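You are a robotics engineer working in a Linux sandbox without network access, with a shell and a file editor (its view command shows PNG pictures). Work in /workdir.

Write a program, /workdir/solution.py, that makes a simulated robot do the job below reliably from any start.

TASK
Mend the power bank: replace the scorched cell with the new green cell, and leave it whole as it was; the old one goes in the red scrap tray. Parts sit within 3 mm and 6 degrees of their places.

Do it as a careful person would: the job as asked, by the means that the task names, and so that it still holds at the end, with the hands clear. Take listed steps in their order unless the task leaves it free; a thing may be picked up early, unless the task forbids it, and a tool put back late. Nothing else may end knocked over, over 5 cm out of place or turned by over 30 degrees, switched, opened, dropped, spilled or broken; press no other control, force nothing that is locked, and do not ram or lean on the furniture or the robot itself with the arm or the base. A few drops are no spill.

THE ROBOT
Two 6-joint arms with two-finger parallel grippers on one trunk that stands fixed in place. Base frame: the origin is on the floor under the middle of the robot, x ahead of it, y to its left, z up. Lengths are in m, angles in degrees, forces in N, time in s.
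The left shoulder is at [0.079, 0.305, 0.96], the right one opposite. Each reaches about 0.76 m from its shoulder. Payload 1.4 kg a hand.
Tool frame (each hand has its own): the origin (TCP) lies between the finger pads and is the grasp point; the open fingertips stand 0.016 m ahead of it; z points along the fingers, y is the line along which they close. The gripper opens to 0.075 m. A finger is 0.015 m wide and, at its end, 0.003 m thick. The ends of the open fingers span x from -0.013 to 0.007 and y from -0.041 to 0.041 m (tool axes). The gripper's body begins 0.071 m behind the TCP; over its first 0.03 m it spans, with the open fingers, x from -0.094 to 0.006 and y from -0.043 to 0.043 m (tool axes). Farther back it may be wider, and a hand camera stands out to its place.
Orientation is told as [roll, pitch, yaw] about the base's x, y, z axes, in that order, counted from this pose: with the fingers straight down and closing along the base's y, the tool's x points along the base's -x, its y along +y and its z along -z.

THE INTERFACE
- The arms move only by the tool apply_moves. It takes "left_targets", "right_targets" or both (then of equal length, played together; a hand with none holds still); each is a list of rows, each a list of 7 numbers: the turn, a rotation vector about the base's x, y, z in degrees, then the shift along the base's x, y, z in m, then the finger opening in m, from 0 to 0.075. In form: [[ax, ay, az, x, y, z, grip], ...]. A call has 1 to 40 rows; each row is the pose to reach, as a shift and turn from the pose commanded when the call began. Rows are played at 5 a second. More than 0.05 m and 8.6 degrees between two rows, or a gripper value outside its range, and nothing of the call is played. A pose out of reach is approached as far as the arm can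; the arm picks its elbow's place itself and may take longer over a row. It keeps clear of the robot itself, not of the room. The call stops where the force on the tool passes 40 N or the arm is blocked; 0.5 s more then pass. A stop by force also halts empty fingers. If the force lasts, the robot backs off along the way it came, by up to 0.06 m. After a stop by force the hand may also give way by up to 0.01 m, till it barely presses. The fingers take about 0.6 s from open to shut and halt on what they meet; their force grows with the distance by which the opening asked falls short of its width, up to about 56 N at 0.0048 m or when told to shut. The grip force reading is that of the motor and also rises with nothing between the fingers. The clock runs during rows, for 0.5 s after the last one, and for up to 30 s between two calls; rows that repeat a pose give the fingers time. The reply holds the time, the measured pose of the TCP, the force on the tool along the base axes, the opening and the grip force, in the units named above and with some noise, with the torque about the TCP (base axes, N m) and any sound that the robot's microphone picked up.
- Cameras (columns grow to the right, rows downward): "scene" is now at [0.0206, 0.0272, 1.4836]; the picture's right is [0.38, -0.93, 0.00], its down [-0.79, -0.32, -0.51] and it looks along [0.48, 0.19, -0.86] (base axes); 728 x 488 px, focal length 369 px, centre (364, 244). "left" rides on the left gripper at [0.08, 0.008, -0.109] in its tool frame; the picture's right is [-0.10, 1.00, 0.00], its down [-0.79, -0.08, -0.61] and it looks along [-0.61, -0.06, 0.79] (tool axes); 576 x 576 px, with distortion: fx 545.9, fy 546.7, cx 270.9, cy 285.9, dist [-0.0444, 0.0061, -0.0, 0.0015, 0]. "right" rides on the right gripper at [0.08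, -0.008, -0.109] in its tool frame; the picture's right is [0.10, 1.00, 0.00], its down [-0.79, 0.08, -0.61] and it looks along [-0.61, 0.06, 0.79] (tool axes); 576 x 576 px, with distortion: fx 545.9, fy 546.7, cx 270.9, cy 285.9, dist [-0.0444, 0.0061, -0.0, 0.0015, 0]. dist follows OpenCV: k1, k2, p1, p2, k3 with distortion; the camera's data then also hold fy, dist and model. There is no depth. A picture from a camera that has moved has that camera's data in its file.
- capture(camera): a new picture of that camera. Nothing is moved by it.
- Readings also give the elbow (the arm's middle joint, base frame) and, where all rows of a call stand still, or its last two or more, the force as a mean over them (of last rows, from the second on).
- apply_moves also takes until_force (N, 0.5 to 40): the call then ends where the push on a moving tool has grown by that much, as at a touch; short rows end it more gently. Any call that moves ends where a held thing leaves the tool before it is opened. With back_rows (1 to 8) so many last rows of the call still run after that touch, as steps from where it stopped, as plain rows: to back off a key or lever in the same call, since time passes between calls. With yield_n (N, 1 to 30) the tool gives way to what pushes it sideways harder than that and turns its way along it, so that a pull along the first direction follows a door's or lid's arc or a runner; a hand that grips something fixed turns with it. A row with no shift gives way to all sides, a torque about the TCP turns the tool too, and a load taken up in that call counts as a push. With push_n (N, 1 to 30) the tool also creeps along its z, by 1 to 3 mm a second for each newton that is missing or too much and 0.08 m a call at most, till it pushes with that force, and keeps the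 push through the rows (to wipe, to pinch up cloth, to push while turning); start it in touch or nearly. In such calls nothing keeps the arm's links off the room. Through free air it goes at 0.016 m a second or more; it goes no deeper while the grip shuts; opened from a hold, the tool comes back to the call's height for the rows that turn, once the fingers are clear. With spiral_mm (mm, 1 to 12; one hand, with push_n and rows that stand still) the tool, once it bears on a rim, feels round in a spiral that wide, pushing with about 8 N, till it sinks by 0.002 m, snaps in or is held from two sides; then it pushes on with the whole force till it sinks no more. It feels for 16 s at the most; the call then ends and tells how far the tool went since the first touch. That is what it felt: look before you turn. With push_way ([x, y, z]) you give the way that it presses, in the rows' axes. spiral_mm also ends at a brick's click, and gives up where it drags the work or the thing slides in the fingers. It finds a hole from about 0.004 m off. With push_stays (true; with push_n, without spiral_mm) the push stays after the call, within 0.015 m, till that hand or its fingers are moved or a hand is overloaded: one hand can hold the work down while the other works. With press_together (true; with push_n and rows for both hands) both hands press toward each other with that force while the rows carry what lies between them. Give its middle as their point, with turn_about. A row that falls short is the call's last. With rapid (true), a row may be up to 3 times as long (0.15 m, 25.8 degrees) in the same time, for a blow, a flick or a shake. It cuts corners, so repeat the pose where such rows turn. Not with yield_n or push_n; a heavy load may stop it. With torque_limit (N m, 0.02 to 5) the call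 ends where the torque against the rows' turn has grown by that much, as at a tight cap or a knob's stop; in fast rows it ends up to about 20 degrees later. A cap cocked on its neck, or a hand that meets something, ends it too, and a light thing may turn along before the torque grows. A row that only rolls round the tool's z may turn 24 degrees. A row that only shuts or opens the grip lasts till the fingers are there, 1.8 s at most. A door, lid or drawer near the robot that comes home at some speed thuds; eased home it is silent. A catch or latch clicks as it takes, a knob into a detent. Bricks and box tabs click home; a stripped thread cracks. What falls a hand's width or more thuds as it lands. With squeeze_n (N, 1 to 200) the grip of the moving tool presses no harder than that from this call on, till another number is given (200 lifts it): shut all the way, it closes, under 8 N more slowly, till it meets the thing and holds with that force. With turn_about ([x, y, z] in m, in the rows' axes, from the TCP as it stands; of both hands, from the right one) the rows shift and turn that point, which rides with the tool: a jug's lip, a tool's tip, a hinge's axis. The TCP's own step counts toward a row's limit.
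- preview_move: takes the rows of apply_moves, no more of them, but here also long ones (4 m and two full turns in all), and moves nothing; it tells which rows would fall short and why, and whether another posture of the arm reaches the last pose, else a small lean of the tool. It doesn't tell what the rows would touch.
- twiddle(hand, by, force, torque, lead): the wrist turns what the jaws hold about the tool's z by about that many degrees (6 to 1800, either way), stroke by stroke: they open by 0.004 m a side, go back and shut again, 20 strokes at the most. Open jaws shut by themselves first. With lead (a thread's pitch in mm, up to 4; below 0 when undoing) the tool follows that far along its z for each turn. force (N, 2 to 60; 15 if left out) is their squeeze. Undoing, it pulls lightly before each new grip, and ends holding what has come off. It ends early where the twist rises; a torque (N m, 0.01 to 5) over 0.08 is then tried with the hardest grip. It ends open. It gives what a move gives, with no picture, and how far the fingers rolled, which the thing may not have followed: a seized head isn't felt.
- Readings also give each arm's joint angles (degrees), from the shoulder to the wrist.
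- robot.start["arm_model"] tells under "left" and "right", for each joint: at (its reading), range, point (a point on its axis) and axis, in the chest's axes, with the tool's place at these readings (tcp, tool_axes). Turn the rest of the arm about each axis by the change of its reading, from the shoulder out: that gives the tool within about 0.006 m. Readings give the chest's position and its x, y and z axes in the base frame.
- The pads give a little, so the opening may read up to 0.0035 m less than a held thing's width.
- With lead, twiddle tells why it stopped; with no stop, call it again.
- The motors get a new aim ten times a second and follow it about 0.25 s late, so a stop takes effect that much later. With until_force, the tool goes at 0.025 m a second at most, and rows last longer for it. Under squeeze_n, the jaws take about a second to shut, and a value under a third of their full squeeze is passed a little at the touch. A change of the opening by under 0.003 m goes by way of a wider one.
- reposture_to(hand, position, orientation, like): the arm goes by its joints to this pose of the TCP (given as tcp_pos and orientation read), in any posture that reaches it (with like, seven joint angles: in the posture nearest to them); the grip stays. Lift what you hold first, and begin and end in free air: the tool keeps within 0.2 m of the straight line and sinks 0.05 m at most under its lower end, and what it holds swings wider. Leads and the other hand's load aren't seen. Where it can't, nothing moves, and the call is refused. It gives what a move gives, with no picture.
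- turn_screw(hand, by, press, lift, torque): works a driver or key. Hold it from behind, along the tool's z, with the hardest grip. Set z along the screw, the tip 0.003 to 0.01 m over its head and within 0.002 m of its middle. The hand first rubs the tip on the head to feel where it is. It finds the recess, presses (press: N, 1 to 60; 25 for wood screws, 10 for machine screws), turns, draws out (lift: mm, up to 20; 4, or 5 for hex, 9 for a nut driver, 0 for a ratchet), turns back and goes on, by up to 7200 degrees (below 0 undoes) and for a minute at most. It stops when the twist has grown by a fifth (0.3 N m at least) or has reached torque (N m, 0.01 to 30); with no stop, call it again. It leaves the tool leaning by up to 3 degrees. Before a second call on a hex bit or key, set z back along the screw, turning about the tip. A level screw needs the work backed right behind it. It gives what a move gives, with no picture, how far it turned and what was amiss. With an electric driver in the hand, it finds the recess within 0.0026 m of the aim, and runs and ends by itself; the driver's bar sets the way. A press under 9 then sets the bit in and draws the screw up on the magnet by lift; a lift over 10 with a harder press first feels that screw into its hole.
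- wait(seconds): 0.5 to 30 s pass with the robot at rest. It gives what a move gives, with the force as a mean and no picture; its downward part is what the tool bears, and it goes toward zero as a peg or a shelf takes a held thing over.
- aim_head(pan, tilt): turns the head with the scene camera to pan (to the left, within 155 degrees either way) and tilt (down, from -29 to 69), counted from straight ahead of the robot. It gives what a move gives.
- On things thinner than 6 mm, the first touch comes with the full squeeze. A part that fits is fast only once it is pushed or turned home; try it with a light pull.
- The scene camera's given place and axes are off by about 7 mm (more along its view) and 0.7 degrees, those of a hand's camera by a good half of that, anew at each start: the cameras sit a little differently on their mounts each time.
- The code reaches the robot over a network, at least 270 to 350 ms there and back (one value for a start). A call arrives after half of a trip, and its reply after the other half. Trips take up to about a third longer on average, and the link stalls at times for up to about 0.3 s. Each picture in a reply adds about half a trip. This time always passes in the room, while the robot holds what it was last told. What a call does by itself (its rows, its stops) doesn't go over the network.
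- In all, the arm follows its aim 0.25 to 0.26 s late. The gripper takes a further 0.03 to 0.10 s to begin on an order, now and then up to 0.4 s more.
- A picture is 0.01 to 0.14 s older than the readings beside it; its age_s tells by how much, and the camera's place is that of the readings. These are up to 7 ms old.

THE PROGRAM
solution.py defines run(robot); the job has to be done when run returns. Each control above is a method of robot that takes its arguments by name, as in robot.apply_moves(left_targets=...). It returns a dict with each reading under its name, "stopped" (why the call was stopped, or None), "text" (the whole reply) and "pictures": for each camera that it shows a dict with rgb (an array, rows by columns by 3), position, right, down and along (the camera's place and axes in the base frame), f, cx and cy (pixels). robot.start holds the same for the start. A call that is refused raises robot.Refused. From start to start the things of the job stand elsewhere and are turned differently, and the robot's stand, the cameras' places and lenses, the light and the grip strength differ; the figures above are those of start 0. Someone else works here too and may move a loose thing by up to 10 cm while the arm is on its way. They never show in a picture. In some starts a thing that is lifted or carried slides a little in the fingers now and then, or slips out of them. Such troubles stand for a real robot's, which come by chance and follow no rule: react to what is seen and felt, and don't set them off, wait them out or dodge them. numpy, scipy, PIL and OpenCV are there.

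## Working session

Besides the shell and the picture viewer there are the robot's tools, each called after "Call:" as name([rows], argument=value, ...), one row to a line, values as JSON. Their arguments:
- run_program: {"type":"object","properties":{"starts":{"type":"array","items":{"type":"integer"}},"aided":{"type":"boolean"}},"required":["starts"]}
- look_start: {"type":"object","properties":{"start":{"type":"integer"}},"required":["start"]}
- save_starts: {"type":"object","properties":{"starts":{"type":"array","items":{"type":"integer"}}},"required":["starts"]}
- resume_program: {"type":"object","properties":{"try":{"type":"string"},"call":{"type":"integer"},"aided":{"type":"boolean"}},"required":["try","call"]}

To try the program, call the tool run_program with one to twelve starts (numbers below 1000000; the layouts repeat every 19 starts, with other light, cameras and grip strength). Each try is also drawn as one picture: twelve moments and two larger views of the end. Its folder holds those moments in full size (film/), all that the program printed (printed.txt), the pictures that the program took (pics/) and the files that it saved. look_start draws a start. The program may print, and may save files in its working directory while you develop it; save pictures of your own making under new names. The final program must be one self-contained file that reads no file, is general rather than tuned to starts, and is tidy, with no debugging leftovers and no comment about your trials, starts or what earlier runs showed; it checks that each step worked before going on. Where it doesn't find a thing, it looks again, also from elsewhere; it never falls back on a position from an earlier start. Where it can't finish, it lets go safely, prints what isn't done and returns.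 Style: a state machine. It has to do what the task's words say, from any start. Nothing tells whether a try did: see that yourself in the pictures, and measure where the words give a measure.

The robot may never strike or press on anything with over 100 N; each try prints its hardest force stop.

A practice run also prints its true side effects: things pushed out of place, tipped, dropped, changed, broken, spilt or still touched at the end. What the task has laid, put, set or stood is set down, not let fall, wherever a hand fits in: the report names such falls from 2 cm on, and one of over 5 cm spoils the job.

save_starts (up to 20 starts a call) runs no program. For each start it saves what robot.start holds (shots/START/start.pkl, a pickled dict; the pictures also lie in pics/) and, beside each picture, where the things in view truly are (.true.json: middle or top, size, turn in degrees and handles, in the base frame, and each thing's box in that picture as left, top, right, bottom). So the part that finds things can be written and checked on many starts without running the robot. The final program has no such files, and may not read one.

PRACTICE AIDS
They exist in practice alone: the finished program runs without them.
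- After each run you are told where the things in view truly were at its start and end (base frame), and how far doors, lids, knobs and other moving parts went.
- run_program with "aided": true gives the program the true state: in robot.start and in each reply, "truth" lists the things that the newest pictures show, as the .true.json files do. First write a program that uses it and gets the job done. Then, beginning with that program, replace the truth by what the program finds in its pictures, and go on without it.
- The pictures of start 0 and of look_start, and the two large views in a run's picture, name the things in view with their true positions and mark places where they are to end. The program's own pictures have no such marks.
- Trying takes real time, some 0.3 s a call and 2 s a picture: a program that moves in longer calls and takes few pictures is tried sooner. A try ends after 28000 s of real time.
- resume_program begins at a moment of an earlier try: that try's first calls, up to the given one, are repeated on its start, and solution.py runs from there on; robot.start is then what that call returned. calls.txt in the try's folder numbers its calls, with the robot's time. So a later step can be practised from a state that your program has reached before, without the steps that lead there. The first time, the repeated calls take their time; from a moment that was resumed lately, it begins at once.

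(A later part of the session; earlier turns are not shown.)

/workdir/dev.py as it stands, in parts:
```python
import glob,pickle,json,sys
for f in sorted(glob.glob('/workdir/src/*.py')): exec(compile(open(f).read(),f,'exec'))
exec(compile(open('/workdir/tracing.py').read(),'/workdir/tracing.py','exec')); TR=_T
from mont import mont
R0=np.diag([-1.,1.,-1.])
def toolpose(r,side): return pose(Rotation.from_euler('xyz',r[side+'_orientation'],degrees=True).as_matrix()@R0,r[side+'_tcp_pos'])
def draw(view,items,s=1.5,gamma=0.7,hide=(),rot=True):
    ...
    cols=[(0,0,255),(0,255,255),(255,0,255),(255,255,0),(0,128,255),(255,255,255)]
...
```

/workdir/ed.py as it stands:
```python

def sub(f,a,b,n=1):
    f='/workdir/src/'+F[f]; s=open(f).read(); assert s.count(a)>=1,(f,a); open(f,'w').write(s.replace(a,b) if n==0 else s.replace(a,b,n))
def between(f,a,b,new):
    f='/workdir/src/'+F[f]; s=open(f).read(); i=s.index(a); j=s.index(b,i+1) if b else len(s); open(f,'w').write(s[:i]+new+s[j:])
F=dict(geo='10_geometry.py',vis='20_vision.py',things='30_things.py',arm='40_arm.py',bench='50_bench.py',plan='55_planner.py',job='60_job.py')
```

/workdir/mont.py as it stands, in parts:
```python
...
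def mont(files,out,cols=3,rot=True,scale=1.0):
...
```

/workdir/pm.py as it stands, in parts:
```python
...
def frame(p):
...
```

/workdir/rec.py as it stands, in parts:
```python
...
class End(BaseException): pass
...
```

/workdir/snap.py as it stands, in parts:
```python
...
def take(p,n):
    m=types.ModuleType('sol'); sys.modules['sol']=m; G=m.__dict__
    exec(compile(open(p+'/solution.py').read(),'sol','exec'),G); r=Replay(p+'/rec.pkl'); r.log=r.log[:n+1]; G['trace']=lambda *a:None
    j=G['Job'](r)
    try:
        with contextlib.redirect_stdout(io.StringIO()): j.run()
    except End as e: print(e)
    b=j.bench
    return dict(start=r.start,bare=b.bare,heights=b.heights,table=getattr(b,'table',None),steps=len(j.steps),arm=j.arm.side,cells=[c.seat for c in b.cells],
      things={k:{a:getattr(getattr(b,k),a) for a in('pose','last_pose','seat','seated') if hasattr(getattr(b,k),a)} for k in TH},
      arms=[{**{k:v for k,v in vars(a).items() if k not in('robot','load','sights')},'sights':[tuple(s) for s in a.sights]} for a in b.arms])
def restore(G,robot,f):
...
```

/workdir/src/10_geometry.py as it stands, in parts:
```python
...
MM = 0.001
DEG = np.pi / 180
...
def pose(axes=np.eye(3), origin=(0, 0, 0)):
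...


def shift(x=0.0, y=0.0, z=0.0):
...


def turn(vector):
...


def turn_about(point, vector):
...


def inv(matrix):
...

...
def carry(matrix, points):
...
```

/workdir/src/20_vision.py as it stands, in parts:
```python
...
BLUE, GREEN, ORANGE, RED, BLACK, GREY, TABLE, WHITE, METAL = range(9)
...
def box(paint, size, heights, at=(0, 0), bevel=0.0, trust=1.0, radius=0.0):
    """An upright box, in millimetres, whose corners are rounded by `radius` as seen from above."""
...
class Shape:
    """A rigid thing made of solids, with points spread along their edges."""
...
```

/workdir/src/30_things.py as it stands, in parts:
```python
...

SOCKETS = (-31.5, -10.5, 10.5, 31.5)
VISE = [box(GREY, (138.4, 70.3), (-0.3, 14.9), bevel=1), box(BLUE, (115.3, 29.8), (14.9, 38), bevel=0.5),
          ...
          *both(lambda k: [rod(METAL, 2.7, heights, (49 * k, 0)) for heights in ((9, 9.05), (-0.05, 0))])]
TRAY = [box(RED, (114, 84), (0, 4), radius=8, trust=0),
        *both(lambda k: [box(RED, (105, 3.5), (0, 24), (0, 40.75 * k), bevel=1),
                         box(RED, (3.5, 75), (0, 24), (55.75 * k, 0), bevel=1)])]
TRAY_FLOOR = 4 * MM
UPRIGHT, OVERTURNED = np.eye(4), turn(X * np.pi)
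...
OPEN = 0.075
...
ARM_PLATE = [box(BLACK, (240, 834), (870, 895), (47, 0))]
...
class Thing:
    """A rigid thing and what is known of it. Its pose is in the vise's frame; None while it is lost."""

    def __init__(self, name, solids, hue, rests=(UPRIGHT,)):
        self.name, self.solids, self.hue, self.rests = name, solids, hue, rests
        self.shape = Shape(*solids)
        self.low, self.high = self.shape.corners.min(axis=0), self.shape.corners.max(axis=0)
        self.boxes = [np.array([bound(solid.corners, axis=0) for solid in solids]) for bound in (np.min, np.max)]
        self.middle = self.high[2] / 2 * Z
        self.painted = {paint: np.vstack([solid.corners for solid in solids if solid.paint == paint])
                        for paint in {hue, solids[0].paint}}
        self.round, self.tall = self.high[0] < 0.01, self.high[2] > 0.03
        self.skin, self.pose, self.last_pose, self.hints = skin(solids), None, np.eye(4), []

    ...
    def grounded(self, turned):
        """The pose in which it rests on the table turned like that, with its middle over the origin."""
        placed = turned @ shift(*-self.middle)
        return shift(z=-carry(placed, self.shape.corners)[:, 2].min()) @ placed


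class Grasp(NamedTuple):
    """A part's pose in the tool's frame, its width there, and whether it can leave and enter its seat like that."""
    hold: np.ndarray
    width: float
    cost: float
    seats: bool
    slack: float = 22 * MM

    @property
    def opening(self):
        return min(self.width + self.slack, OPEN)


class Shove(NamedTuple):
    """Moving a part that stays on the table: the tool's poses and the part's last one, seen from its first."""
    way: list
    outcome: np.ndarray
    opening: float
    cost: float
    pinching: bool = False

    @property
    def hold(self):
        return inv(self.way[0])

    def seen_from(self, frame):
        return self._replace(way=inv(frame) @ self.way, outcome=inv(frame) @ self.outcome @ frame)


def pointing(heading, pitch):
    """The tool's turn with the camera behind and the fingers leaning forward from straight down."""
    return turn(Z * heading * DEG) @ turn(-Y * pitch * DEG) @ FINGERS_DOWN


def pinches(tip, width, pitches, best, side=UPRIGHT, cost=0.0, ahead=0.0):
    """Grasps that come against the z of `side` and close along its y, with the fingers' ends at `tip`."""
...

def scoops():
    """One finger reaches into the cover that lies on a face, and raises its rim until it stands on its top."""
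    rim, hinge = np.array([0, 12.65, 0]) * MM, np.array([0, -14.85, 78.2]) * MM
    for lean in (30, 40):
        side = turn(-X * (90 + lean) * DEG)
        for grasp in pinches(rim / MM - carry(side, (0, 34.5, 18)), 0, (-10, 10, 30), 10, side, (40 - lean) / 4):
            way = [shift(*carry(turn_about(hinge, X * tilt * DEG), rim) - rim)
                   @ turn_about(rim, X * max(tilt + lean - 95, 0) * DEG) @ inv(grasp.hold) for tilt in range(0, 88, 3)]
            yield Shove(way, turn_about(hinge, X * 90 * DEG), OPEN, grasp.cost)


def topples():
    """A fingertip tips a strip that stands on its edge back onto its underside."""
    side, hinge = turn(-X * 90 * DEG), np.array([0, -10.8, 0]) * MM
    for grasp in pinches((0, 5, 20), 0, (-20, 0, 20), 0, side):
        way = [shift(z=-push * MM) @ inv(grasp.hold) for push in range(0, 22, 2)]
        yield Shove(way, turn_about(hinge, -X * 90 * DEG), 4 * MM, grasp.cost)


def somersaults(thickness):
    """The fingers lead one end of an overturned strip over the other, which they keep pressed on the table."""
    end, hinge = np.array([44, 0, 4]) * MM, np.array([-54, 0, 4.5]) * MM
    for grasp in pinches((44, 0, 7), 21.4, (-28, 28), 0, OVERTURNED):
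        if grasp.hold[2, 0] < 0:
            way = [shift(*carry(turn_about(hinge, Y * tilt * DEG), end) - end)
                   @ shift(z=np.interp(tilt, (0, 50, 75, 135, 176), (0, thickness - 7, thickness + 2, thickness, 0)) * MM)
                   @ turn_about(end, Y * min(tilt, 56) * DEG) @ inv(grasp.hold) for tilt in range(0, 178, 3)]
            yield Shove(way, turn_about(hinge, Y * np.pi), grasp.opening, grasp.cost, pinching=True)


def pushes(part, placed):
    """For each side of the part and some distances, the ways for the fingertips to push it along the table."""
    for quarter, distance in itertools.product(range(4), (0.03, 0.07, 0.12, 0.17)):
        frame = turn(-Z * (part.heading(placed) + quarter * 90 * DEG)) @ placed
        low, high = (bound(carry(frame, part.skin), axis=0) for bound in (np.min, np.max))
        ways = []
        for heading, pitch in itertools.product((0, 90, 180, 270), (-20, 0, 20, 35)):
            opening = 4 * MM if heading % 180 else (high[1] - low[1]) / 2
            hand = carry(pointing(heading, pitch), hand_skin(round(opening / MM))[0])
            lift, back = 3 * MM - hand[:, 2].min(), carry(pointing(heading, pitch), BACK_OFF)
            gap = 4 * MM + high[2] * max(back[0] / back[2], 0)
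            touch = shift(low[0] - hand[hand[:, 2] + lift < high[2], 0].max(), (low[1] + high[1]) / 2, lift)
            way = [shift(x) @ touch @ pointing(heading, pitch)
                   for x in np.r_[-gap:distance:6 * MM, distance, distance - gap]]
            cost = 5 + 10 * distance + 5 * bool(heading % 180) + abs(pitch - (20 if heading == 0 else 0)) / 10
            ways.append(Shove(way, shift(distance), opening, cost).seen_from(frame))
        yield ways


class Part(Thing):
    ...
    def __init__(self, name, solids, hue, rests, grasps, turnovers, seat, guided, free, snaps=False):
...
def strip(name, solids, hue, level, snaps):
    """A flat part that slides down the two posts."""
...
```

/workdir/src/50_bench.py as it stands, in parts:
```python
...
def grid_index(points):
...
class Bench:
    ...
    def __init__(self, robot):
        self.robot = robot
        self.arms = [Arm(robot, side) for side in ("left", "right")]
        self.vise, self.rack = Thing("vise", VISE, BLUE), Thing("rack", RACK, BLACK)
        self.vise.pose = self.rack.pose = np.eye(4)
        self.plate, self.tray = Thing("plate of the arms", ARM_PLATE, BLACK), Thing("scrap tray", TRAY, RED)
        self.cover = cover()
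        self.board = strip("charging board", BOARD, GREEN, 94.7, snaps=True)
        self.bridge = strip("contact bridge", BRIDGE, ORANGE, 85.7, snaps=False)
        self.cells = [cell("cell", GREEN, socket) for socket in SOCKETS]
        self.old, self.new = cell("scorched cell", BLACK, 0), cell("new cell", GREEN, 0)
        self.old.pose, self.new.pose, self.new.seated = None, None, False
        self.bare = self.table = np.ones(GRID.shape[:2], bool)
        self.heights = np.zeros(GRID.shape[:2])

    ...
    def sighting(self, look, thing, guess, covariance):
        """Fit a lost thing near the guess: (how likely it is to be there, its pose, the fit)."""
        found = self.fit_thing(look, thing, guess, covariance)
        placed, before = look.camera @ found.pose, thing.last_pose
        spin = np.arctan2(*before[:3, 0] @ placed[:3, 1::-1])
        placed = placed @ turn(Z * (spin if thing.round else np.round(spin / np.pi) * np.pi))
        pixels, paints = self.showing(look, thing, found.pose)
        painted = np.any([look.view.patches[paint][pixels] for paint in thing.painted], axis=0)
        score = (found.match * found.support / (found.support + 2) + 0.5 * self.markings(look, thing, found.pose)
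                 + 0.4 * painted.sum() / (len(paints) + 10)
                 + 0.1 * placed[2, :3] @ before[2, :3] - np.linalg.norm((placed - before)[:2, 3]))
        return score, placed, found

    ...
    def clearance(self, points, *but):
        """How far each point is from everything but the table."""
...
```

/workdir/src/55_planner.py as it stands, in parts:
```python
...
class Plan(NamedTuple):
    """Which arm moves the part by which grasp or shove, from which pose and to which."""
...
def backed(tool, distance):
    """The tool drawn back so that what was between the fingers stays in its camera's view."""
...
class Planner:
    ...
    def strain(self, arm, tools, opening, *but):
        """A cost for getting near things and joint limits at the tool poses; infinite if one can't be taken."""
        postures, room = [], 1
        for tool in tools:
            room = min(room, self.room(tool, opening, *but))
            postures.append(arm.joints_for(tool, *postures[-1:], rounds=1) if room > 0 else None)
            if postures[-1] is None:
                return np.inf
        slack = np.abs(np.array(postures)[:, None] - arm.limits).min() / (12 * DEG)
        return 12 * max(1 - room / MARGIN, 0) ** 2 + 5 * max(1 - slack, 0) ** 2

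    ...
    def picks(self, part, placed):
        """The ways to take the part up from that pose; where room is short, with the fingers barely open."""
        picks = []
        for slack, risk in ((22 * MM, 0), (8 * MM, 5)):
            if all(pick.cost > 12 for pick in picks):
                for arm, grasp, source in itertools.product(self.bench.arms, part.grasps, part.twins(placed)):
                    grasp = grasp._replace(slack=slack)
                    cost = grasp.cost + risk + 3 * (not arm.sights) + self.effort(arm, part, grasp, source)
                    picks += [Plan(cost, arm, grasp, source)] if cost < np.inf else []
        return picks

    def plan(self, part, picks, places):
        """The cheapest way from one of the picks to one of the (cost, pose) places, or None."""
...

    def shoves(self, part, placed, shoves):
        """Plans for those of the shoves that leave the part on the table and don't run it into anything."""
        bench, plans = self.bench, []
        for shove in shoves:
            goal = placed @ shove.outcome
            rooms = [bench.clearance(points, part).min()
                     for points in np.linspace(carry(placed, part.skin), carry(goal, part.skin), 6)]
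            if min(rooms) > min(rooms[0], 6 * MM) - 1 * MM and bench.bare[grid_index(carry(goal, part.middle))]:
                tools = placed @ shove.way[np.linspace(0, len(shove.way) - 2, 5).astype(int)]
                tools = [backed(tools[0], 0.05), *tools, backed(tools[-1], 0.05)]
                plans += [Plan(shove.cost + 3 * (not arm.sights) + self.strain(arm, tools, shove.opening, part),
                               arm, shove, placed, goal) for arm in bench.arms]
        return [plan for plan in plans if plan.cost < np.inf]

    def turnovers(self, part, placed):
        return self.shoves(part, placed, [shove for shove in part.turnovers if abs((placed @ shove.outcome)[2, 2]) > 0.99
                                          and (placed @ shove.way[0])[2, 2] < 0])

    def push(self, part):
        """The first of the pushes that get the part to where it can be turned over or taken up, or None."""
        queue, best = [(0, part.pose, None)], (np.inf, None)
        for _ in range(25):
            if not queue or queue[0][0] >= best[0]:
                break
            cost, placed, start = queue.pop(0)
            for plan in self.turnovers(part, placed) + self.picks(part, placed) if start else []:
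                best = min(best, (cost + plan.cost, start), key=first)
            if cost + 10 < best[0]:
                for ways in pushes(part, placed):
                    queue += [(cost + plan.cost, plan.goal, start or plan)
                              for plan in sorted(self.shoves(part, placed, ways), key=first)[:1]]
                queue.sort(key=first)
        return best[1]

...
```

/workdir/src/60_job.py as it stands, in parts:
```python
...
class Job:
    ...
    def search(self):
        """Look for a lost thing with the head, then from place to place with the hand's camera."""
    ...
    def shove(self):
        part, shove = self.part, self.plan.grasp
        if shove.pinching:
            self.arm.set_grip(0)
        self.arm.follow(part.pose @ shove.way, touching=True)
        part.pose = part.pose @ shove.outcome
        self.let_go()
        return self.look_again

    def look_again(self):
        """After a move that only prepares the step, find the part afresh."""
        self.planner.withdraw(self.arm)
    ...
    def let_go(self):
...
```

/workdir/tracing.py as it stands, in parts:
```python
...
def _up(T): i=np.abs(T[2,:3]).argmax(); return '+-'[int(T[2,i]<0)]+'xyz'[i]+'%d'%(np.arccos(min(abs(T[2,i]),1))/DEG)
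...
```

Call:
run_program(starts=[57,58,62,65,71,72], aided=true)

```text
start 57: the program ran to its end; ended at 404 s after 88 calls; force stops 0; side effects: none; picture: runs/016_start57/film.png
truly, at the start (base frame, m): new green cell middle [0.456, 0.149, 0.763], turned -107.0 degrees; blue cover middle [0.467, 0.283, 0.807], turned -45.0 degrees; red scrap tray top [0.269, 0.368, 0.734], turned -45.0 degrees; red scrap tray middle [0.269, 0.368, 0.742], turned -45.0 degrees; power bank leaflet middle [0.614, 0.469, 0.863], turned -50.0 degrees; silver lens adapter middle [0.099, 0.629, 0.742], turned -45.0 degrees; red column knob middle [0.159, 0.689, 0.739], turned -45.0 degrees; white cell holder middle [0.544, 0.106, 0.739], turned -45.0 degrees
truly, at the end (base frame, m): green cell middle [0.444, 0.305, 0.783], turned -45.0 degrees; green cell middle [0.459, 0.29, 0.783], turned -45.0 degrees; new green cell middle [0.456, 0.149, 0.763], turned -107.0 degrees; green cell middle [0.489, 0.261, 0.783], turned -45.0 degrees; orange contact bridge middle [0.467, 0.283, 0.82], turned -45.0 degrees; charging board middle [0.467, 0.283, 0.834], turned -45.0 degrees; blue cover middle [0.346, 0.287, 0.758], turned -77.0 degrees; scorched cell middle [0.474, 0.275, 0.783], turned -45.0 degrees; red scrap tray top [0.268, 0.368, 0.734], turned -45.0 degrees; red scrap tray middle [0.268, 0.368, 0.742], turned -45.0 degrees; small monitor middle [0.255, 0.728, 0.775], turned -45.0 degrees; wooden monitor holder middle [0.255, 0.728, 0.739], turned -45.0 degrees; power bank leaflet middle [0.614, 0.469, 0.863], turned -50.0 degrees
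left 1

start 58: the program ran to its end; ended at 326 s after 110 calls; force stops 0; side effects: none; picture: runs/016_start58/film.png
truly, at the start (base frame, m): new green cell middle [0.495, 0.121, 0.763], turned 28.0 degrees; blue cover middle [0.48, -0.03, 0.807], turned -90.0 degrees; red scrap tray top [0.354, -0.076, 0.734], turned 15.0 degrees; red scrap tray middle [0.354, -0.076, 0.742], turned 15.0 degrees; white cell holder middle [0.41, -0.21, 0.739], turned -90.0 degrees
truly, at the end (base frame, m): green cell middle [0.48, 0.002, 0.783], turned -90.0 degrees; green cell middle [0.48, -0.019, 0.783], turned -90.0 degrees; new green cell middle [0.495, 0.121, 0.763], turned 28.0 degrees; green cell middle [0.48, -0.061, 0.783], turned -90.0 degrees; orange contact bridge middle [0.48, -0.03, 0.82], turned -90.0 degrees; charging board middle [0.48, -0.03, 0.834], turned -90.0 degrees; blue cover middle [0.567, -0.24, 0.769], turned -60.0 degrees; scorched cell middle [0.48, -0.04, 0.783], turned -90.0 degrees; red scrap tray top [0.354, -0.076, 0.734], turned 15.0 degrees; white cell holder middle [0.41, -0.21, 0.739], turned -90.0 degrees; silver lens adapter middle [0.465, 0.475, 0.742], turned -90.0 degrees; zoom lens middle [0.465, 0.555, 0.776], turned -90.0 degrees; red column knob middle [0.55, 0.475, 0.739], turned -90.0 degrees; red scrap tray middle [0.354, -0.076, 0.742], turned 15.0 degrees; blue camera middle [0.55, 0.555, 0.75], turned -90.0 degrees; small monitor middle [0.645, 0.435, 0.775], turned -90.0 degrees
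left 0

start 62: the program ran to its end; ended at 685 s after 97 calls; force stops 0; side effects: none; picture: runs/016_start62/film.png
truly, at the start (base frame, m): new green cell middle [0.48, -0.171, 0.763], turned -26.0 degrees; blue cover middle [0.48, -0.03, 0.807], turned -90.0 degrees; red scrap tray top [0.4, 0.17, 0.734], turned -90.0 degrees; white cell holder middle [0.41, -0.21, 0.739], turned -90.0 degrees; red scrap tray middle [0.4, 0.17, 0.742], turned -90.0 degrees; power bank leaflet middle [0.66, -0.032, 0.863], turned -84.0 degrees
truly, at the end (base frame, m): green cell middle [0.48, 0.002, 0.783], turned -90.0 degrees; green cell middle [0.48, -0.019, 0.783], turned -90.0 degrees; new green cell middle [0.48, -0.171, 0.763], turned -26.0 degrees; green cell middle [0.48, -0.061, 0.783], turned -90.0 degrees; orange contact bridge middle [0.48, -0.03, 0.82], turned -90.0 degrees; charging board middle [0.48, -0.03, 0.834], turned -90.0 degrees; blue cover middle [0.293, -0.031, 0.745], turned -90.0 degrees; scorched cell middle [0.48, -0.04, 0.783], turned -90.0 degrees; red scrap tray top [0.4, 0.17, 0.734], turned -90.0 degrees; white cell holder middle [0.41, -0.21, 0.739], turned -90.0 degrees; red scrap tray middle [0.4, 0.17, 0.742], turned -90.0 degrees; silver lens adapter middle [0.465, 0.475, 0.742], turned -90.0 degrees; zoom lens middle [0.465, 0.555, 0.776], turned -90.0 degrees; red column knob middle [0.55, 0.475, 0.739], turned -90.0 degrees; blue camera middle [0.55, 0.555, 0.75], turned -90.0 degrees; small monitor middle [0.645, 0.435, 0.775], turned -90.0 degrees
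left 1

start 65: the program ran to its end; ended at 409 s after 138 calls; force stops 0; side effects: none; picture: runs/016_start65/film.png
truly, at the start (base frame, m): new green cell middle [0.582, 0.304, 0.763], turned 3.0 degrees; blue cover middle [0.431, 0.389, 0.807], turned -45.0 degrees; red scrap tray top [0.233, 0.474, 0.734], turned -45.0 degrees; red scrap tray middle [0.233, 0.474, 0.742], turned -45.0 degrees; zoom lens middle [0.007, 0.792, 0.776], turned -45.0 degrees
truly, at the end (base frame, m): green cell middle [0.409, 0.411, 0.783], turned -45.0 degrees; green cell middle [0.424, 0.396, 0.783], turned -45.0 degrees; new green cell middle [0.582, 0.304, 0.763], turned 3.0 degrees; green cell middle [0.454, 0.367, 0.783], turned -45.0 degrees; orange contact bridge middle [0.431, 0.389, 0.82], turned -45.0 degrees; charging board middle [0.431, 0.389, 0.834], turned -45.0 degrees; blue cover middle [0.371, 0.572, 0.769], turned 46.0 degrees; scorched cell middle [0.439, 0.381, 0.783], turned -45.0 degrees; red scrap tray top [0.233, 0.474, 0.734], turned -45.0 degrees; red scrap tray middle [0.233, 0.474, 0.742], turned -45.0 degrees; zoom lens middle [0.007, 0.792, 0.776], turned -45.0 degrees
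left 0

start 71: the program ran to its end; ended at 679 s after 100 calls; force stops 0; side effects: none; picture: runs/016_start71/film.png
truly, at the start (base frame, m): new green cell middle [0.278, -0.134, 0.763], turned 117.0 degrees; blue cover middle [0.48, -0.03, 0.807], turned -90.0 degrees; red scrap tray top [0.4, 0.17, 0.734], turned -90.0 degrees; white cell holder middle [0.41, -0.21, 0.739], turned -90.0 degrees; red scrap tray middle [0.4, 0.17, 0.742], turned -90.0 degrees
truly, at the end (base frame, m): green cell middle [0.48, 0.002, 0.783], turned -90.0 degrees; green cell middle [0.48, -0.019, 0.783], turned -90.0 degrees; new green cell middle [0.278, -0.134, 0.763], turned 117.0 degrees; green cell middle [0.48, -0.061, 0.783], turned -90.0 degrees; orange contact bridge middle [0.48, -0.03, 0.82], turned -90.0 degrees; charging board middle [0.48, -0.03, 0.834], turned -90.0 degrees; blue cover middle [0.401, -0.007, 0.759], turned -110.0 degrees; scorched cell middle [0.48, -0.04, 0.783], turned -90.0 degrees; red scrap tray top [0.4, 0.17, 0.734], turned -90.0 degrees; white cell holder middle [0.41, -0.21, 0.739], turned -90.0 degrees; red scrap tray middle [0.4, 0.17, 0.742], turned -90.0 degrees; silver lens adapter middle [0.465, 0.475, 0.742], turned -90.0 degrees; zoom lens middle [0.465, 0.555, 0.776], turned -90.0 degrees; red column knob middle [0.55, 0.475, 0.739], turned -90.0 degrees; blue camera middle [0.55, 0.555, 0.75], turned -90.0 degrees; small monitor middle [0.645, 0.435, 0.775], turned -90.0 degrees
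left 1

start 72: the program ran to its end; ended at 408 s after 93 calls; force stops 0; side effects: none; picture: runs/016_start72/film.png
truly, at the start (base frame, m): new green cell middle [0.449, -0.176, 0.763], turned 121.0 degrees; blue cover middle [0.53, -0.18, 0.807], turned -90.0 degrees; red scrap tray top [0.45, 0.02, 0.734], turned -90.0 degrees; red scrap tray middle [0.45, 0.02, 0.742], turned -90.0 degrees; white cell holder middle [0.46, -0.36, 0.739], turned -90.0 degrees; silver lens adapter middle [0.515, 0.325, 0.742], turned -90.0 degrees
truly, at the end (base frame, m): green cell middle [0.53, -0.148, 0.783], turned -90.0 degrees; green cell middle [0.53, -0.169, 0.783], turned -90.0 degrees; new green cell middle [0.452, -0.174, 0.763], turned 116.0 degrees; green cell middle [0.53, -0.211, 0.783], turned -90.0 degrees; orange contact bridge middle [0.53, -0.18, 0.82], turned -90.0 degrees; charging board middle [0.53, -0.18, 0.834], turned -90.0 degrees; blue cover middle [0.399, -0.203, 0.745], turned -59.0 degrees; scorched cell middle [0.53, -0.19, 0.783], turned -90.0 degrees; red scrap tray top [0.45, 0.02, 0.734], turned -90.0 degrees; zoom lens middle [0.515, 0.405, 0.776], turned -90.0 degrees; silver lens adapter middle [0.515, 0.325, 0.742], turned -90.0 degrees; white cell holder middle [0.46, -0.36, 0.739], turned -90.0 degrees; red column knob middle [0.6, 0.325, 0.739], turned -90.0 degrees; blue camera middle [0.6, 0.405, 0.75], turned -90.0 degrees; focus arm middle [0.556, 0.51, 0.744], turned -90.0 degrees; red scrap tray middle [0.45, 0.02, 0.742], turned -90.0 degrees
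left 1
```

```bash
cd /workdir && cat > story.py <<'EOF'
# one line per run: drops, sightings by hand, plans, troubles
import sys,glob,re
for d in sorted(glob.glob(f'runs/{sys.argv[1]}*')):
    out=[]; st=''; sight=None
    for l in open(d+'/log.txt'):
        l=re.sub(r'\s+',' ',l.strip()); l=re.sub(r'\.([ \]])',r'\1',l).replace('[ ','['); n=l.split(' ')[0]
        if m:=re.search(r'== (\w+)',l):
            st=m[1]; cpu=l.split()[-1]
            if st=='choose' and sight: out.append(sight); sight=None
            if st=='shove': out.append(f'SHOVE@{n}')
        elif 'DROP' in l or 'MOVED' in l or 'Error' in l or 'nowhere' in l: out.append('\n  '+l)
        elif 'TROUBLE' in l: out.append(f'!{n} '+l.split('TROUBLE ')[1][:46])
        elif m:=re.search(r'sightings .*? \| (\S+) s\S+ (m\S+) (\[.*?\])',l): sight=f'({m[1]} {m[2]} {m[3]})' if st!='replan' and st!='survey' else None
        elif (m:=re.search(r'plan .*? ([\d.]+) (left|right).*goal (\S+)',l)) and st=='choose' and (len(sys.argv)>2 or out and out[-1][0]=='('): out.append(f'{m[2][0]}{float(m[1]):.0f}>{m[3]}')
    o=[x for i,x in enumerate(out) if not any(re.sub(r'!\d+','',x)==re.sub(r'!\d+','',y) and x[0]=='!' for y in out[max(0,i-3):i])]
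    print('#',d[5:],'cpu',cpu,*o[:int(sys.argv[3]) if len(sys.argv)>3 else 40])
EOF
python story.py 016 all 22
```

```text
# 016_start57 cpu 177 l2>+z0 
  21 DROP cover [-30 -111 150] !24 the cover slipped out of the fingers (-y11 m0.79 [-89 -82 29]) !32 neither hand can put the cover on the table (-y11 m0.78 [-88 -82 29]) (-y11 m0.79 [-88 -82 29]) (-y11 m0.79 [-89 -82 29]) (-y11 m0.79 [-89 -82 29]) (-y11 m0.79 [-88 -82 29]) (-y11 m0.79 [-89 -82 29]) (-y11 m0.78 [-89 -82 29]) (-y11 m0.79 [-88 -82 29]) (-y11 m0.79 [-89 -82 29]) (-y11 m0.78 [-89 -82 29]) (-y11 m0.79 [-89 -82 29])
# 016_start58 cpu 150 r3>+z0 
  23 DROP cover [-88 -101 121] !26 the cover slipped out of the fingers (-y0 m0.62 [-133 -106 15]) l4>-z0 l1>-z0 SHOVE@48 (-z0 m0.55 [-128 -42 38]) l27>-x0 (-x0 m0.72 [-100 -129 57]) r10>+z0
# 016_start62 cpu 1993 (+z0 m0.60 [-205 -79 11]) r3>+z0 
  30 DROP cover [2 -130 157] !33 the cover slipped out of the fingers (+y0 m0.91 [0 -188 15]) !41 neither hand can put the cover on the table (+y0 m0.91 [1 -188 15]) (+y0 m0.91 [1 -188 15]) (+y0 m0.91 [0 -188 15]) (+y0 m0.91 [1 -188 15]) (+y0 m0.91 [1 -188 15]) (+y0 m0.91 [1 -188 15]) (+y0 m0.90 [1 -188 15]) (+y0 m0.90 [1 -188 15]) (+y0 m0.90 [1 -188 15]) (+y0 m0.91 [1 -188 15]) (+y0 m0.91 [1 -188 15])
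# 016_start65 cpu 173 l1>+z0 
  22 DROP cover [-0 -67 152] !25 the cover slipped out of the fingers (+y0 m0.75 [33 -165 15]) l6>+y0 SHOVE@39 (+y1 m0.71 [8 -150 15]) l3>-z1 SHOVE@54 (-z0 m0.64 [-22 -218 37]) l30>-z0 (-z0 m0.58 [62 -155 38]) l21>-x0 (-x0 m0.75 [1 -148 58]) l7>+z0
# 016_start71 cpu 1462 (+z0 m0.65 [-205 -79 11]) r3>+z0 
  33 DROP cover [-16 -72 145] !36 the cover slipped out of the fingers (-y23 m0.85 [-24 -78 28]) !44 neither hand can put the cover on the table (-y23 m0.87 [-24 -79 29]) (-y23 m0.87 [-24 -79 29]) (-y23 m0.86 [-23 -78 29]) (-y23 m0.87 [-24 -79 29]) (-y23 m0.88 [-23 -79 29]) (-y23 m0.88 [-23 -78 29]) (-y23 m0.88 [-23 -78 29]) (-y23 m0.87 [-24 -79 29]) (-y23 m0.87 [-24 -79 29]) (-y23 m0.87 [-24 -79 29]) (-y23 m0.87 [-23 -78 29])
# 016_start72 cpu 172 (+z0 m0.57 [-200 -70 11]) r9>+z0 
  26 DROP cover [-10 -143 145] !29 the cover slipped out of the fingers (-y0 m0.87 [24 -130 14]) !37 neither hand can put the cover on the table (-y0 m0.86 [24 -129 14]) (-y0 m0.87 [24 -129 14]) (-y0 m0.86 [24 -129 14]) (-y0 m0.86 [24 -129 14]) (-y0 m0.86 [24 -129 14]) (-y0 m0.86 [24 -129 14]) (-y0 m0.86 [24 -129 13]) (-y0 m0.86 [24 -129 13]) (-y0 m0.86 [24 -129 13]) (-y0 m0.86 [24 -129 13]) (-y0 m0.86 [24 -129 14])
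```

```bash
cd /workdir && python - <<'EOF'
from mont import *
ims=[]
for s,n in((57,32),(62,41),(71,44),(72,37)):
    ims.append(cv2.resize(cv2.imread(f'runs/016_start{s}/f{n:04d}.jpg'),(480,480)))
for s,n in((57,30),(62,39),(71,42),(72,35)):
    im=cv2.imread(f'runs/016_start{s}/f{n:04d}.jpg'); ims.append(cv2.resize(im[250:550,390:690],(480,480)))
mont(ims,'v/a.jpg',4,False)
EOF
```

```text
(no output)
```

View /workdir/v/a.jpg

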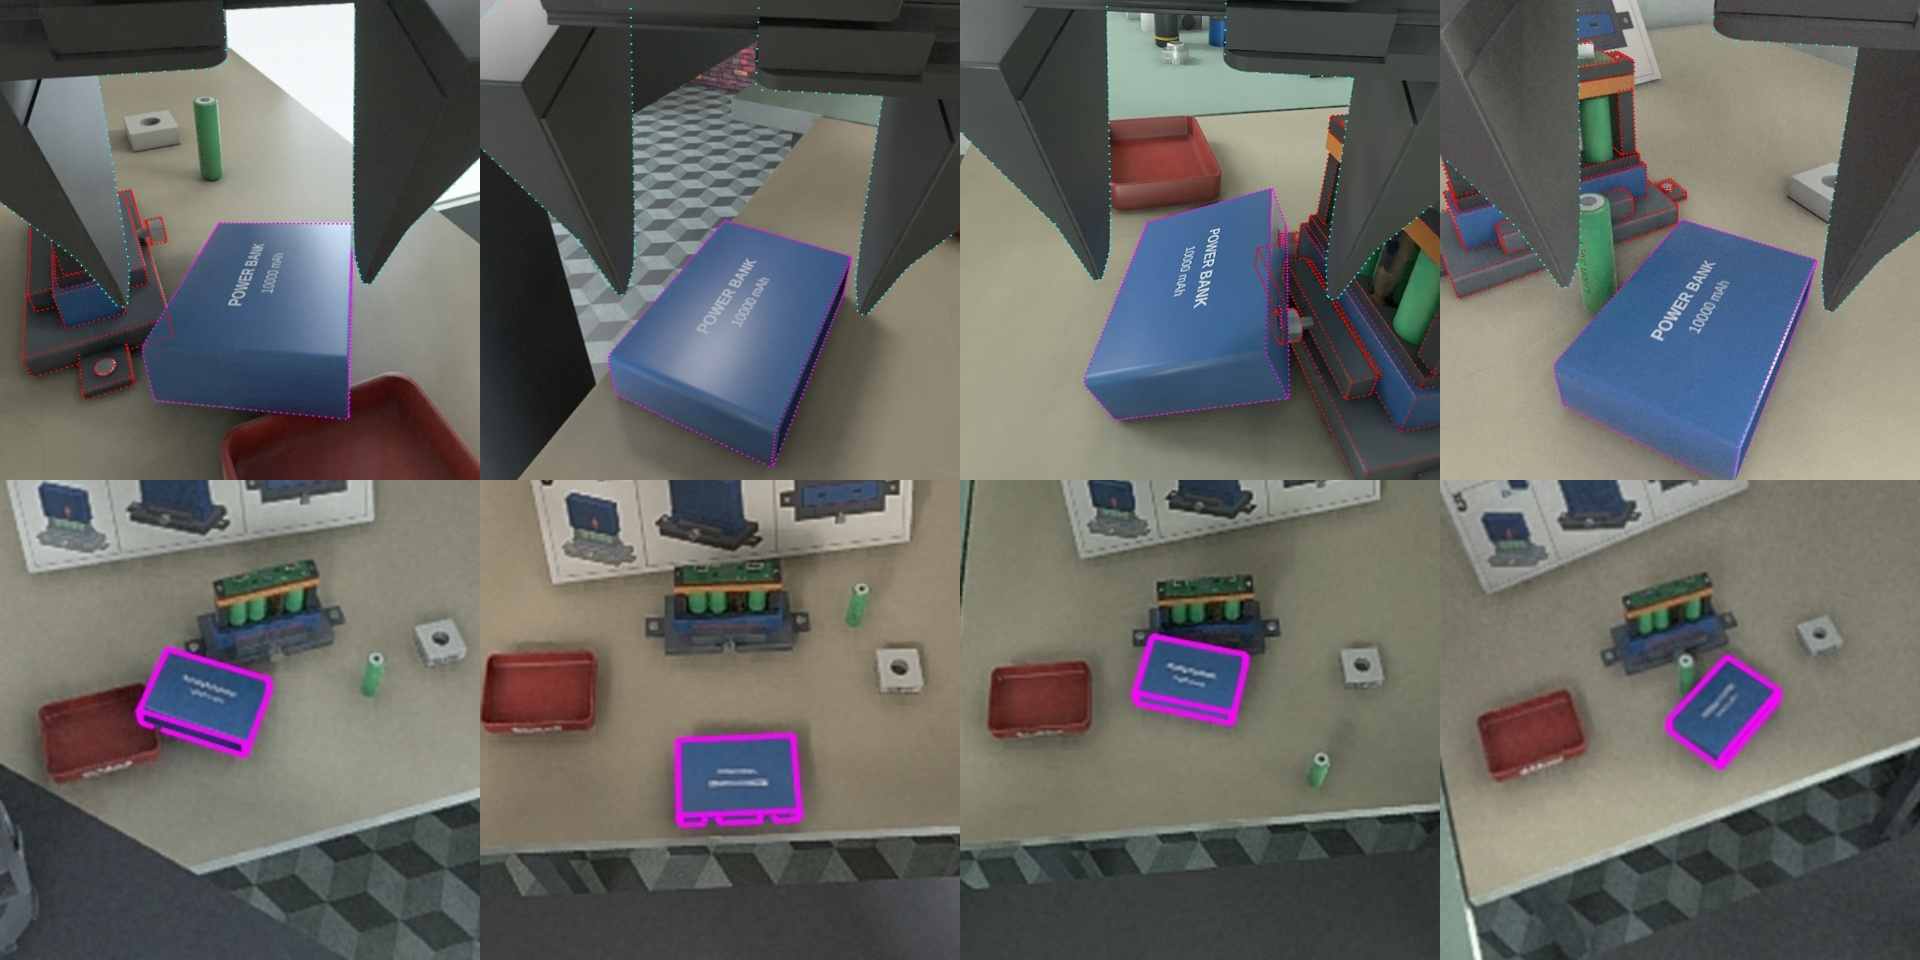

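```bash
cd /workdir && cat > /tmp/p6.py <<'EOF'
from ed import *
between('things','TRAY = [','TRAY_FLOOR','''TRAY = [box(RED, (114, 84), (0, 4), radius=8, trust=0), *walls(box(RED, (115, 85), (0, 24), bevel=1.5, radius=8), 4.1)]
''')
sub('things','SOCKETS = (','''def walls(solid, thickness):
    """The four sides of a rounded box."""
    reaches = [solid.corners @ side for side in (X, Y, -X, -Y)]
    return [solid._replace(corners=solid.corners[reach > reach.max() - thickness * MM]) for reach in reaches]


SOCKETS = (''')
sub('things','def __init__(self, name, solids, hue, rests=(UPRIGHT,)):','def __init__(self, name, solids, hue, rests=(UPRIGHT,), creases=0.3):')
sub('things','self.shape = Shape(*solids)','self.shape = Shape(*solids, creases=creases)')
sub('bench','''        self.plate, self.tray = Thing("plate of the arms", ARM_PLATE, BLACK), Thing("scrap tray", TRAY, RED)''','''        self.plate = Thing("plate of the arms", ARM_PLATE, BLACK)
        self.tray = Thing("scrap tray", TRAY, RED, creases=0)''')
sub('bench','''+ 0.1 * placed[2, :3] @ before[2, :3] - np.linalg.norm((placed - before)[:2, 3]))
''','''+ 0.1 * placed[2, :3] @ before[2, :3] - bool(thing.hints) * np.linalg.norm((placed - before)[:2, 3]))
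''')
between('things','class Shove(','def pointing(','''class Shove(NamedTuple):
    """Moving a part that stays on the table: its axis that must be up, the tool's way and the part's last pose.

    All are seen from the part's first pose. The fingers may pinch it on the way, or close on a wall of it at the end.
    """
    up: np.ndarray
    way: list
    outcome: np.ndarray
    opening: float
    cost: float
    pinching: bool = False
    wall: float = 0.0

    @property
    def hold(self):
        return inv(self.way[0])

    def seen_from(self, frame):
        return self._replace(up=self.up @ frame[:3, :3], way=inv(frame) @ self.way, outcome=inv(frame) @ self.outcome @ frame)


''')
between('things','def scoops(','def topples(','''def scoops():
    """One finger reaches into the cover that lies on a face, and raises its upper wall until both can close on it."""
    rim, hinge = np.array([0, 12.65, 0]) * MM, np.array([0, -14.85, 78.2]) * MM
    for lean in (25, 33, 41):
        side, raised = turn(-X * (90 + lean) * DEG), turn_about(hinge, X * (90 - lean) * DEG)
        step = carry(raised, rim) - rim + carry(side, (0, 33.4, 0)) * MM
        for grasp in pinches(rim / MM - carry(side, (0, 34.5, 18)), 0, (-10, 10, 30), 10, side, (41 - lean) ** 2 / 40):
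            way = [shift(*step * share) @ inv(grasp.hold) for share in np.linspace(0, 1, 12)]
            yield Shove(Y, way, raised, OPEN, grasp.cost, wall=2.2 * MM)


''')
sub('things','yield Shove(way, turn_about(hinge, -X','yield Shove(Y, way, turn_about(hinge, -X')
sub('things','yield Shove(way, turn_about(hinge, Y','yield Shove(-Z, way, turn_about(hinge, Y')
sub('things','Shove(way, shift(distance)','Shove(Z, way, shift(distance)')
sub('things','''class Grasp(''','''    def settled(self, placed):
        """The pose in which it comes to rest on the table from this one."""
        up = max([*placed[:3, :3].T, *-placed[:3, :3].T], key=lambda axis: axis[2])
        return shift(*carry(placed, self.middle)[:2]) @ self.grounded(turn(np.cross(up, Z)) @ pose(placed[:3, :3]))


class Grasp(''')
sub('things','''@ placed


    def settled''','''@ placed

    def settled''')
between('plan','    def shoves(','    def push(','''    def shoves(self, part, placed, shoves):
        """Plans for those of the shoves that leave the part on the table and don't run it into anything."""
        bench, plans = self.bench, []
        for shove in shoves:
            goal = placed @ shove.outcome
            rooms = [bench.clearance(points, part).min()
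                     for points in np.linspace(carry(placed, part.skin), carry(goal, part.skin), 6)]
            free = min(rooms) > min(rooms[0], 8 * MM) - 3 * MM and bench.bare[grid_index(carry(goal, part.middle))]
            if free or shove.wall:
                tools = placed @ shove.way[np.linspace(0, len(shove.way) - 2, 5).astype(int)]
                tools = [backed(tools[0], 0.05), *tools, backed(tools[-1], 0.05)]
                plans += [Plan(shove.cost + 10 * (not free) + self.strain(arm, tools, shove.opening, part),
                               arm, shove, placed, goal) for arm in bench.arms]
        return [plan for plan in plans if plan.cost < np.inf]

    def turnovers(self, part, placed):
        return self.shoves(part, placed, [shove for shove in part.turnovers
                                          if placed[2, :3] @ shove.up > (0.85 if shove.wall else 0.98)])

''')
sub('plan','(cost + plan.cost, plan.goal, start or plan)','(cost + plan.cost, part.settled(plan.goal), start or plan)')
sub('plan','+ 5 * max(1 - slack, 0) ** 2','+ 5 * max(1 - slack, 0) ** 2 + 1.5 * (not arm.sights)')
sub('plan',' + 3 * (not arm.sights)','',0)
sub('job','''        part.pose = part.pose @ shove.outcome
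        self.let_go()
''','''        part.pose = part.pose @ shove.outcome
        if shove.wall:
            self.plan = self.plan._replace(grasp=Grasp(inv(shove.way[-1]) @ shove.outcome, shove.wall, 0, False))
            return self.grasp
        self.let_go()
''')
EOF
PYTHONPATH=. python /tmp/p6.py
cat > t12.py <<'EOF'
# plan from a recorded moment: t12.py RUN CALL
from dev import *
from dev import _up
import snap,os,types,time
p='runs/'+sys.argv[1]; f=f'{p}/snap{sys.argv[2]}.pkl'
if not os.path.exists(f): pickle.dump(snap.take(p,int(sys.argv[2])),open(f,'wb'))
j=snap.restore(globals(),types.SimpleNamespace(),f); b=j.bench; t=j.part; P=j.planner
if t.pose is None: t.pose=t.last_pose
def show(pl):
    if not pl: return 'NONE'
    T=pl.source@inv(pl.grasp.hold); 
    return '%s %s c%.0f lean%.0f -> %s %s'%(type(pl.grasp).__name__,pl.arm.side[0],pl.cost,np.arccos(-T[2,2])/DEG,_up(pl.goal),(carry(pl.goal,t.middle)[:2]/MM).round())
if __name__=='__main__':
    t0=time.time(); print(sys.argv[1],show(min(P.turnovers(t,t.pose),key=first,default=None)),'|',show(P.push(t)),round(time.time()-t0))
EOF
python - <<'EOF'
s=open('/workdir/snap.py').read()
s=s.replace("    j=G['Job'](r)\n    try:","    j=G['Job'](r)\n    def stop(kind,*a):\n        if kind=='state' and r.n>=n: raise End('snapped')\n    G['trace']=stop\n    try:").replace("except End as e: print(e)","except End as e: pass").replace("'last_pose',","'last_pose','hints',")
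open('/workdir/snap.py','w').write(s)
EOF
export OMP_NUM_THREADS=1 OPENBLAS_NUM_THREADS=1; (python t12.py 016_start57 32; python t12.py 016_start62 41) & (python t12.py 016_start71 44; python t12.py 016_start72 37); wait
```

```text
016_start57 NONE | Shove l c10 leannan -> +z6 [-31. -81.] 5
016_start71 NONE | Shove r c8 lean20 -> +z5 [-86. -72.] 5
016_start62 NONE | Shove r c5 lean20 -> +z6 [ -28. -130.] 8
016_start72 NONE | Shove r c5 lean20 -> +z4 [ -40. -143.] 7/workdir/t12.py:12: RuntimeWarning: invalid value encountered in arccos
  return '%s %s c%.0f lean%.0f -> %s %s'%(type(pl.grasp).__name__,pl.arm.side[0],pl.cost,np.arccos(-T[2,2])/DEG,_up(pl.goal),(carry(pl.goal,t.middle)[:2]/MM).round())
```

```bash
cd /workdir && ls && wc -l src/*.py && cat build.py && cat ed.py && cat exp.sh && cat e4.py && ls runs | tail -30
```

```text
__pycache__
ba.py
build.py
dev.py
drops.py
e1.py
e2.py
e3.py
e4.py
ed.py
exp.sh
explib.py
explib2.py
fitsets.py
harvest.py
kin.py
kin_obs.pkl
lg.sh
mont.py
old
pics
pm.py
rec.py
runs
servo.pkl
servo.py
shots
sm.sh
snap.py
solution.py
src
start0
story.py
t.py
t10.py
t11.py
t12.py
t2.py
t3.py
t7.py
t8.py
t9.py
tcases.py
tplan.py
tr.py
tracing.py
v
   78 src/10_geometry.py
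  255 src/20_vision.py
  327 src/30_things.py
  213 src/40_arm.py
  311 src/50_bench.py
  211 src/55_planner.py
  384 src/60_job.py
 1779 total
import glob,sys,re
s='\n\n'.join(open(f).read() for f in sorted(glob.glob('/workdir/src/*.py')))
if 'final' in sys.argv: s=''.join(l for l in s.splitlines(True) if not l.lstrip().startswith('trace('))
else: s+='\n\n'+open('/workdir/tracing.py').read()
open('/workdir/solution.py','w').write(s); compile(s,'solution.py','exec'); print(len(s.splitlines()),'lines')

def sub(f,a,b,n=1):
    f='/workdir/src/'+F[f]; s=open(f).read(); assert s.count(a)>=1,(f,a); open(f,'w').write(s.replace(a,b) if n==0 else s.replace(a,b,n))
def between(f,a,b,new):
    f='/workdir/src/'+F[f]; s=open(f).read(); i=s.index(a); j=s.index(b,i+1) if b else len(s); open(f,'w').write(s[:i]+new+s[j:])
F=dict(geo='10_geometry.py',vis='20_vision.py',things='30_things.py',arm='40_arm.py',bench='50_bench.py',plan='55_planner.py',job='60_job.py')
#!/bin/bash
# exp.sh FILE: build the dev solution with an experiment's run() appended
cd /workdir && python build.py && cat $1 >> solution.py

class DropJob(Job):
    """drops the part of given steps once, part of the way to its goal"""
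    def maybe(self,h):
        a,p,g=self.arm,self.part,self.rng; k=self.total-len(self.steps)
        if k not in self.drops: return
        self.drops.remove(k)
        way=difference(self.over(h),a.pose); s=g.uniform(*self.span); s=1-s if self.place==IN_BANK else s; way*=s
        if way[5]<0: way[5]*=g.uniform(0,.8)
        else: way[5]/=s**.5
        way[:2]+=g.normal(0,5,2)*DEG
        try: self.planner.go(a,nudged(a.pose,way))
        except Trouble: way[:2]=0; self.planner.go(a,nudged(a.pose,way))
        _w('DROP',p.name,(carry(p.pose,p.middle)/MM).round()); a.set_grip(.06); a.set_grip(0)
    def carry_over(self): self.maybe(.03); return super().carry_over()
    def line_up(self): self.maybe(self.part.free+.02); return super().line_up()
def run(robot):
    robot=Rec(robot); _T['robot']=robot; _T['log']=open('log.txt','w')
    j=DropJob(robot); j.rng=g=np.random.default_rng(int(robot.start['pictures']['scene']['rgb'].sum()))
    j.drops,j.total,j.span=SETUP(g); j.steps=j.steps[:j.total]
    import contextlib,io,traceback
    try:
        with contextlib.redirect_stdout(_T['log']): j.run()
        print('left',len(j.steps))
    except Exception: traceback.print_exc(file=_T['log']); _T['log'].flush(); print('CRASH')
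011_start40
011_start42
011_start43
011_start44
011_start46
011_start47
011_start48
011_start49
011_start50
011_start54
011_start55
011_start56
012_start49
013_start49
014_start49
015_start57
015_start58
015_start59
015_start60
015_start62
015_start65
015_start69
015_start71
015_start72
016_start57
016_start58
016_start62
016_start65
016_start71
016_start72
```

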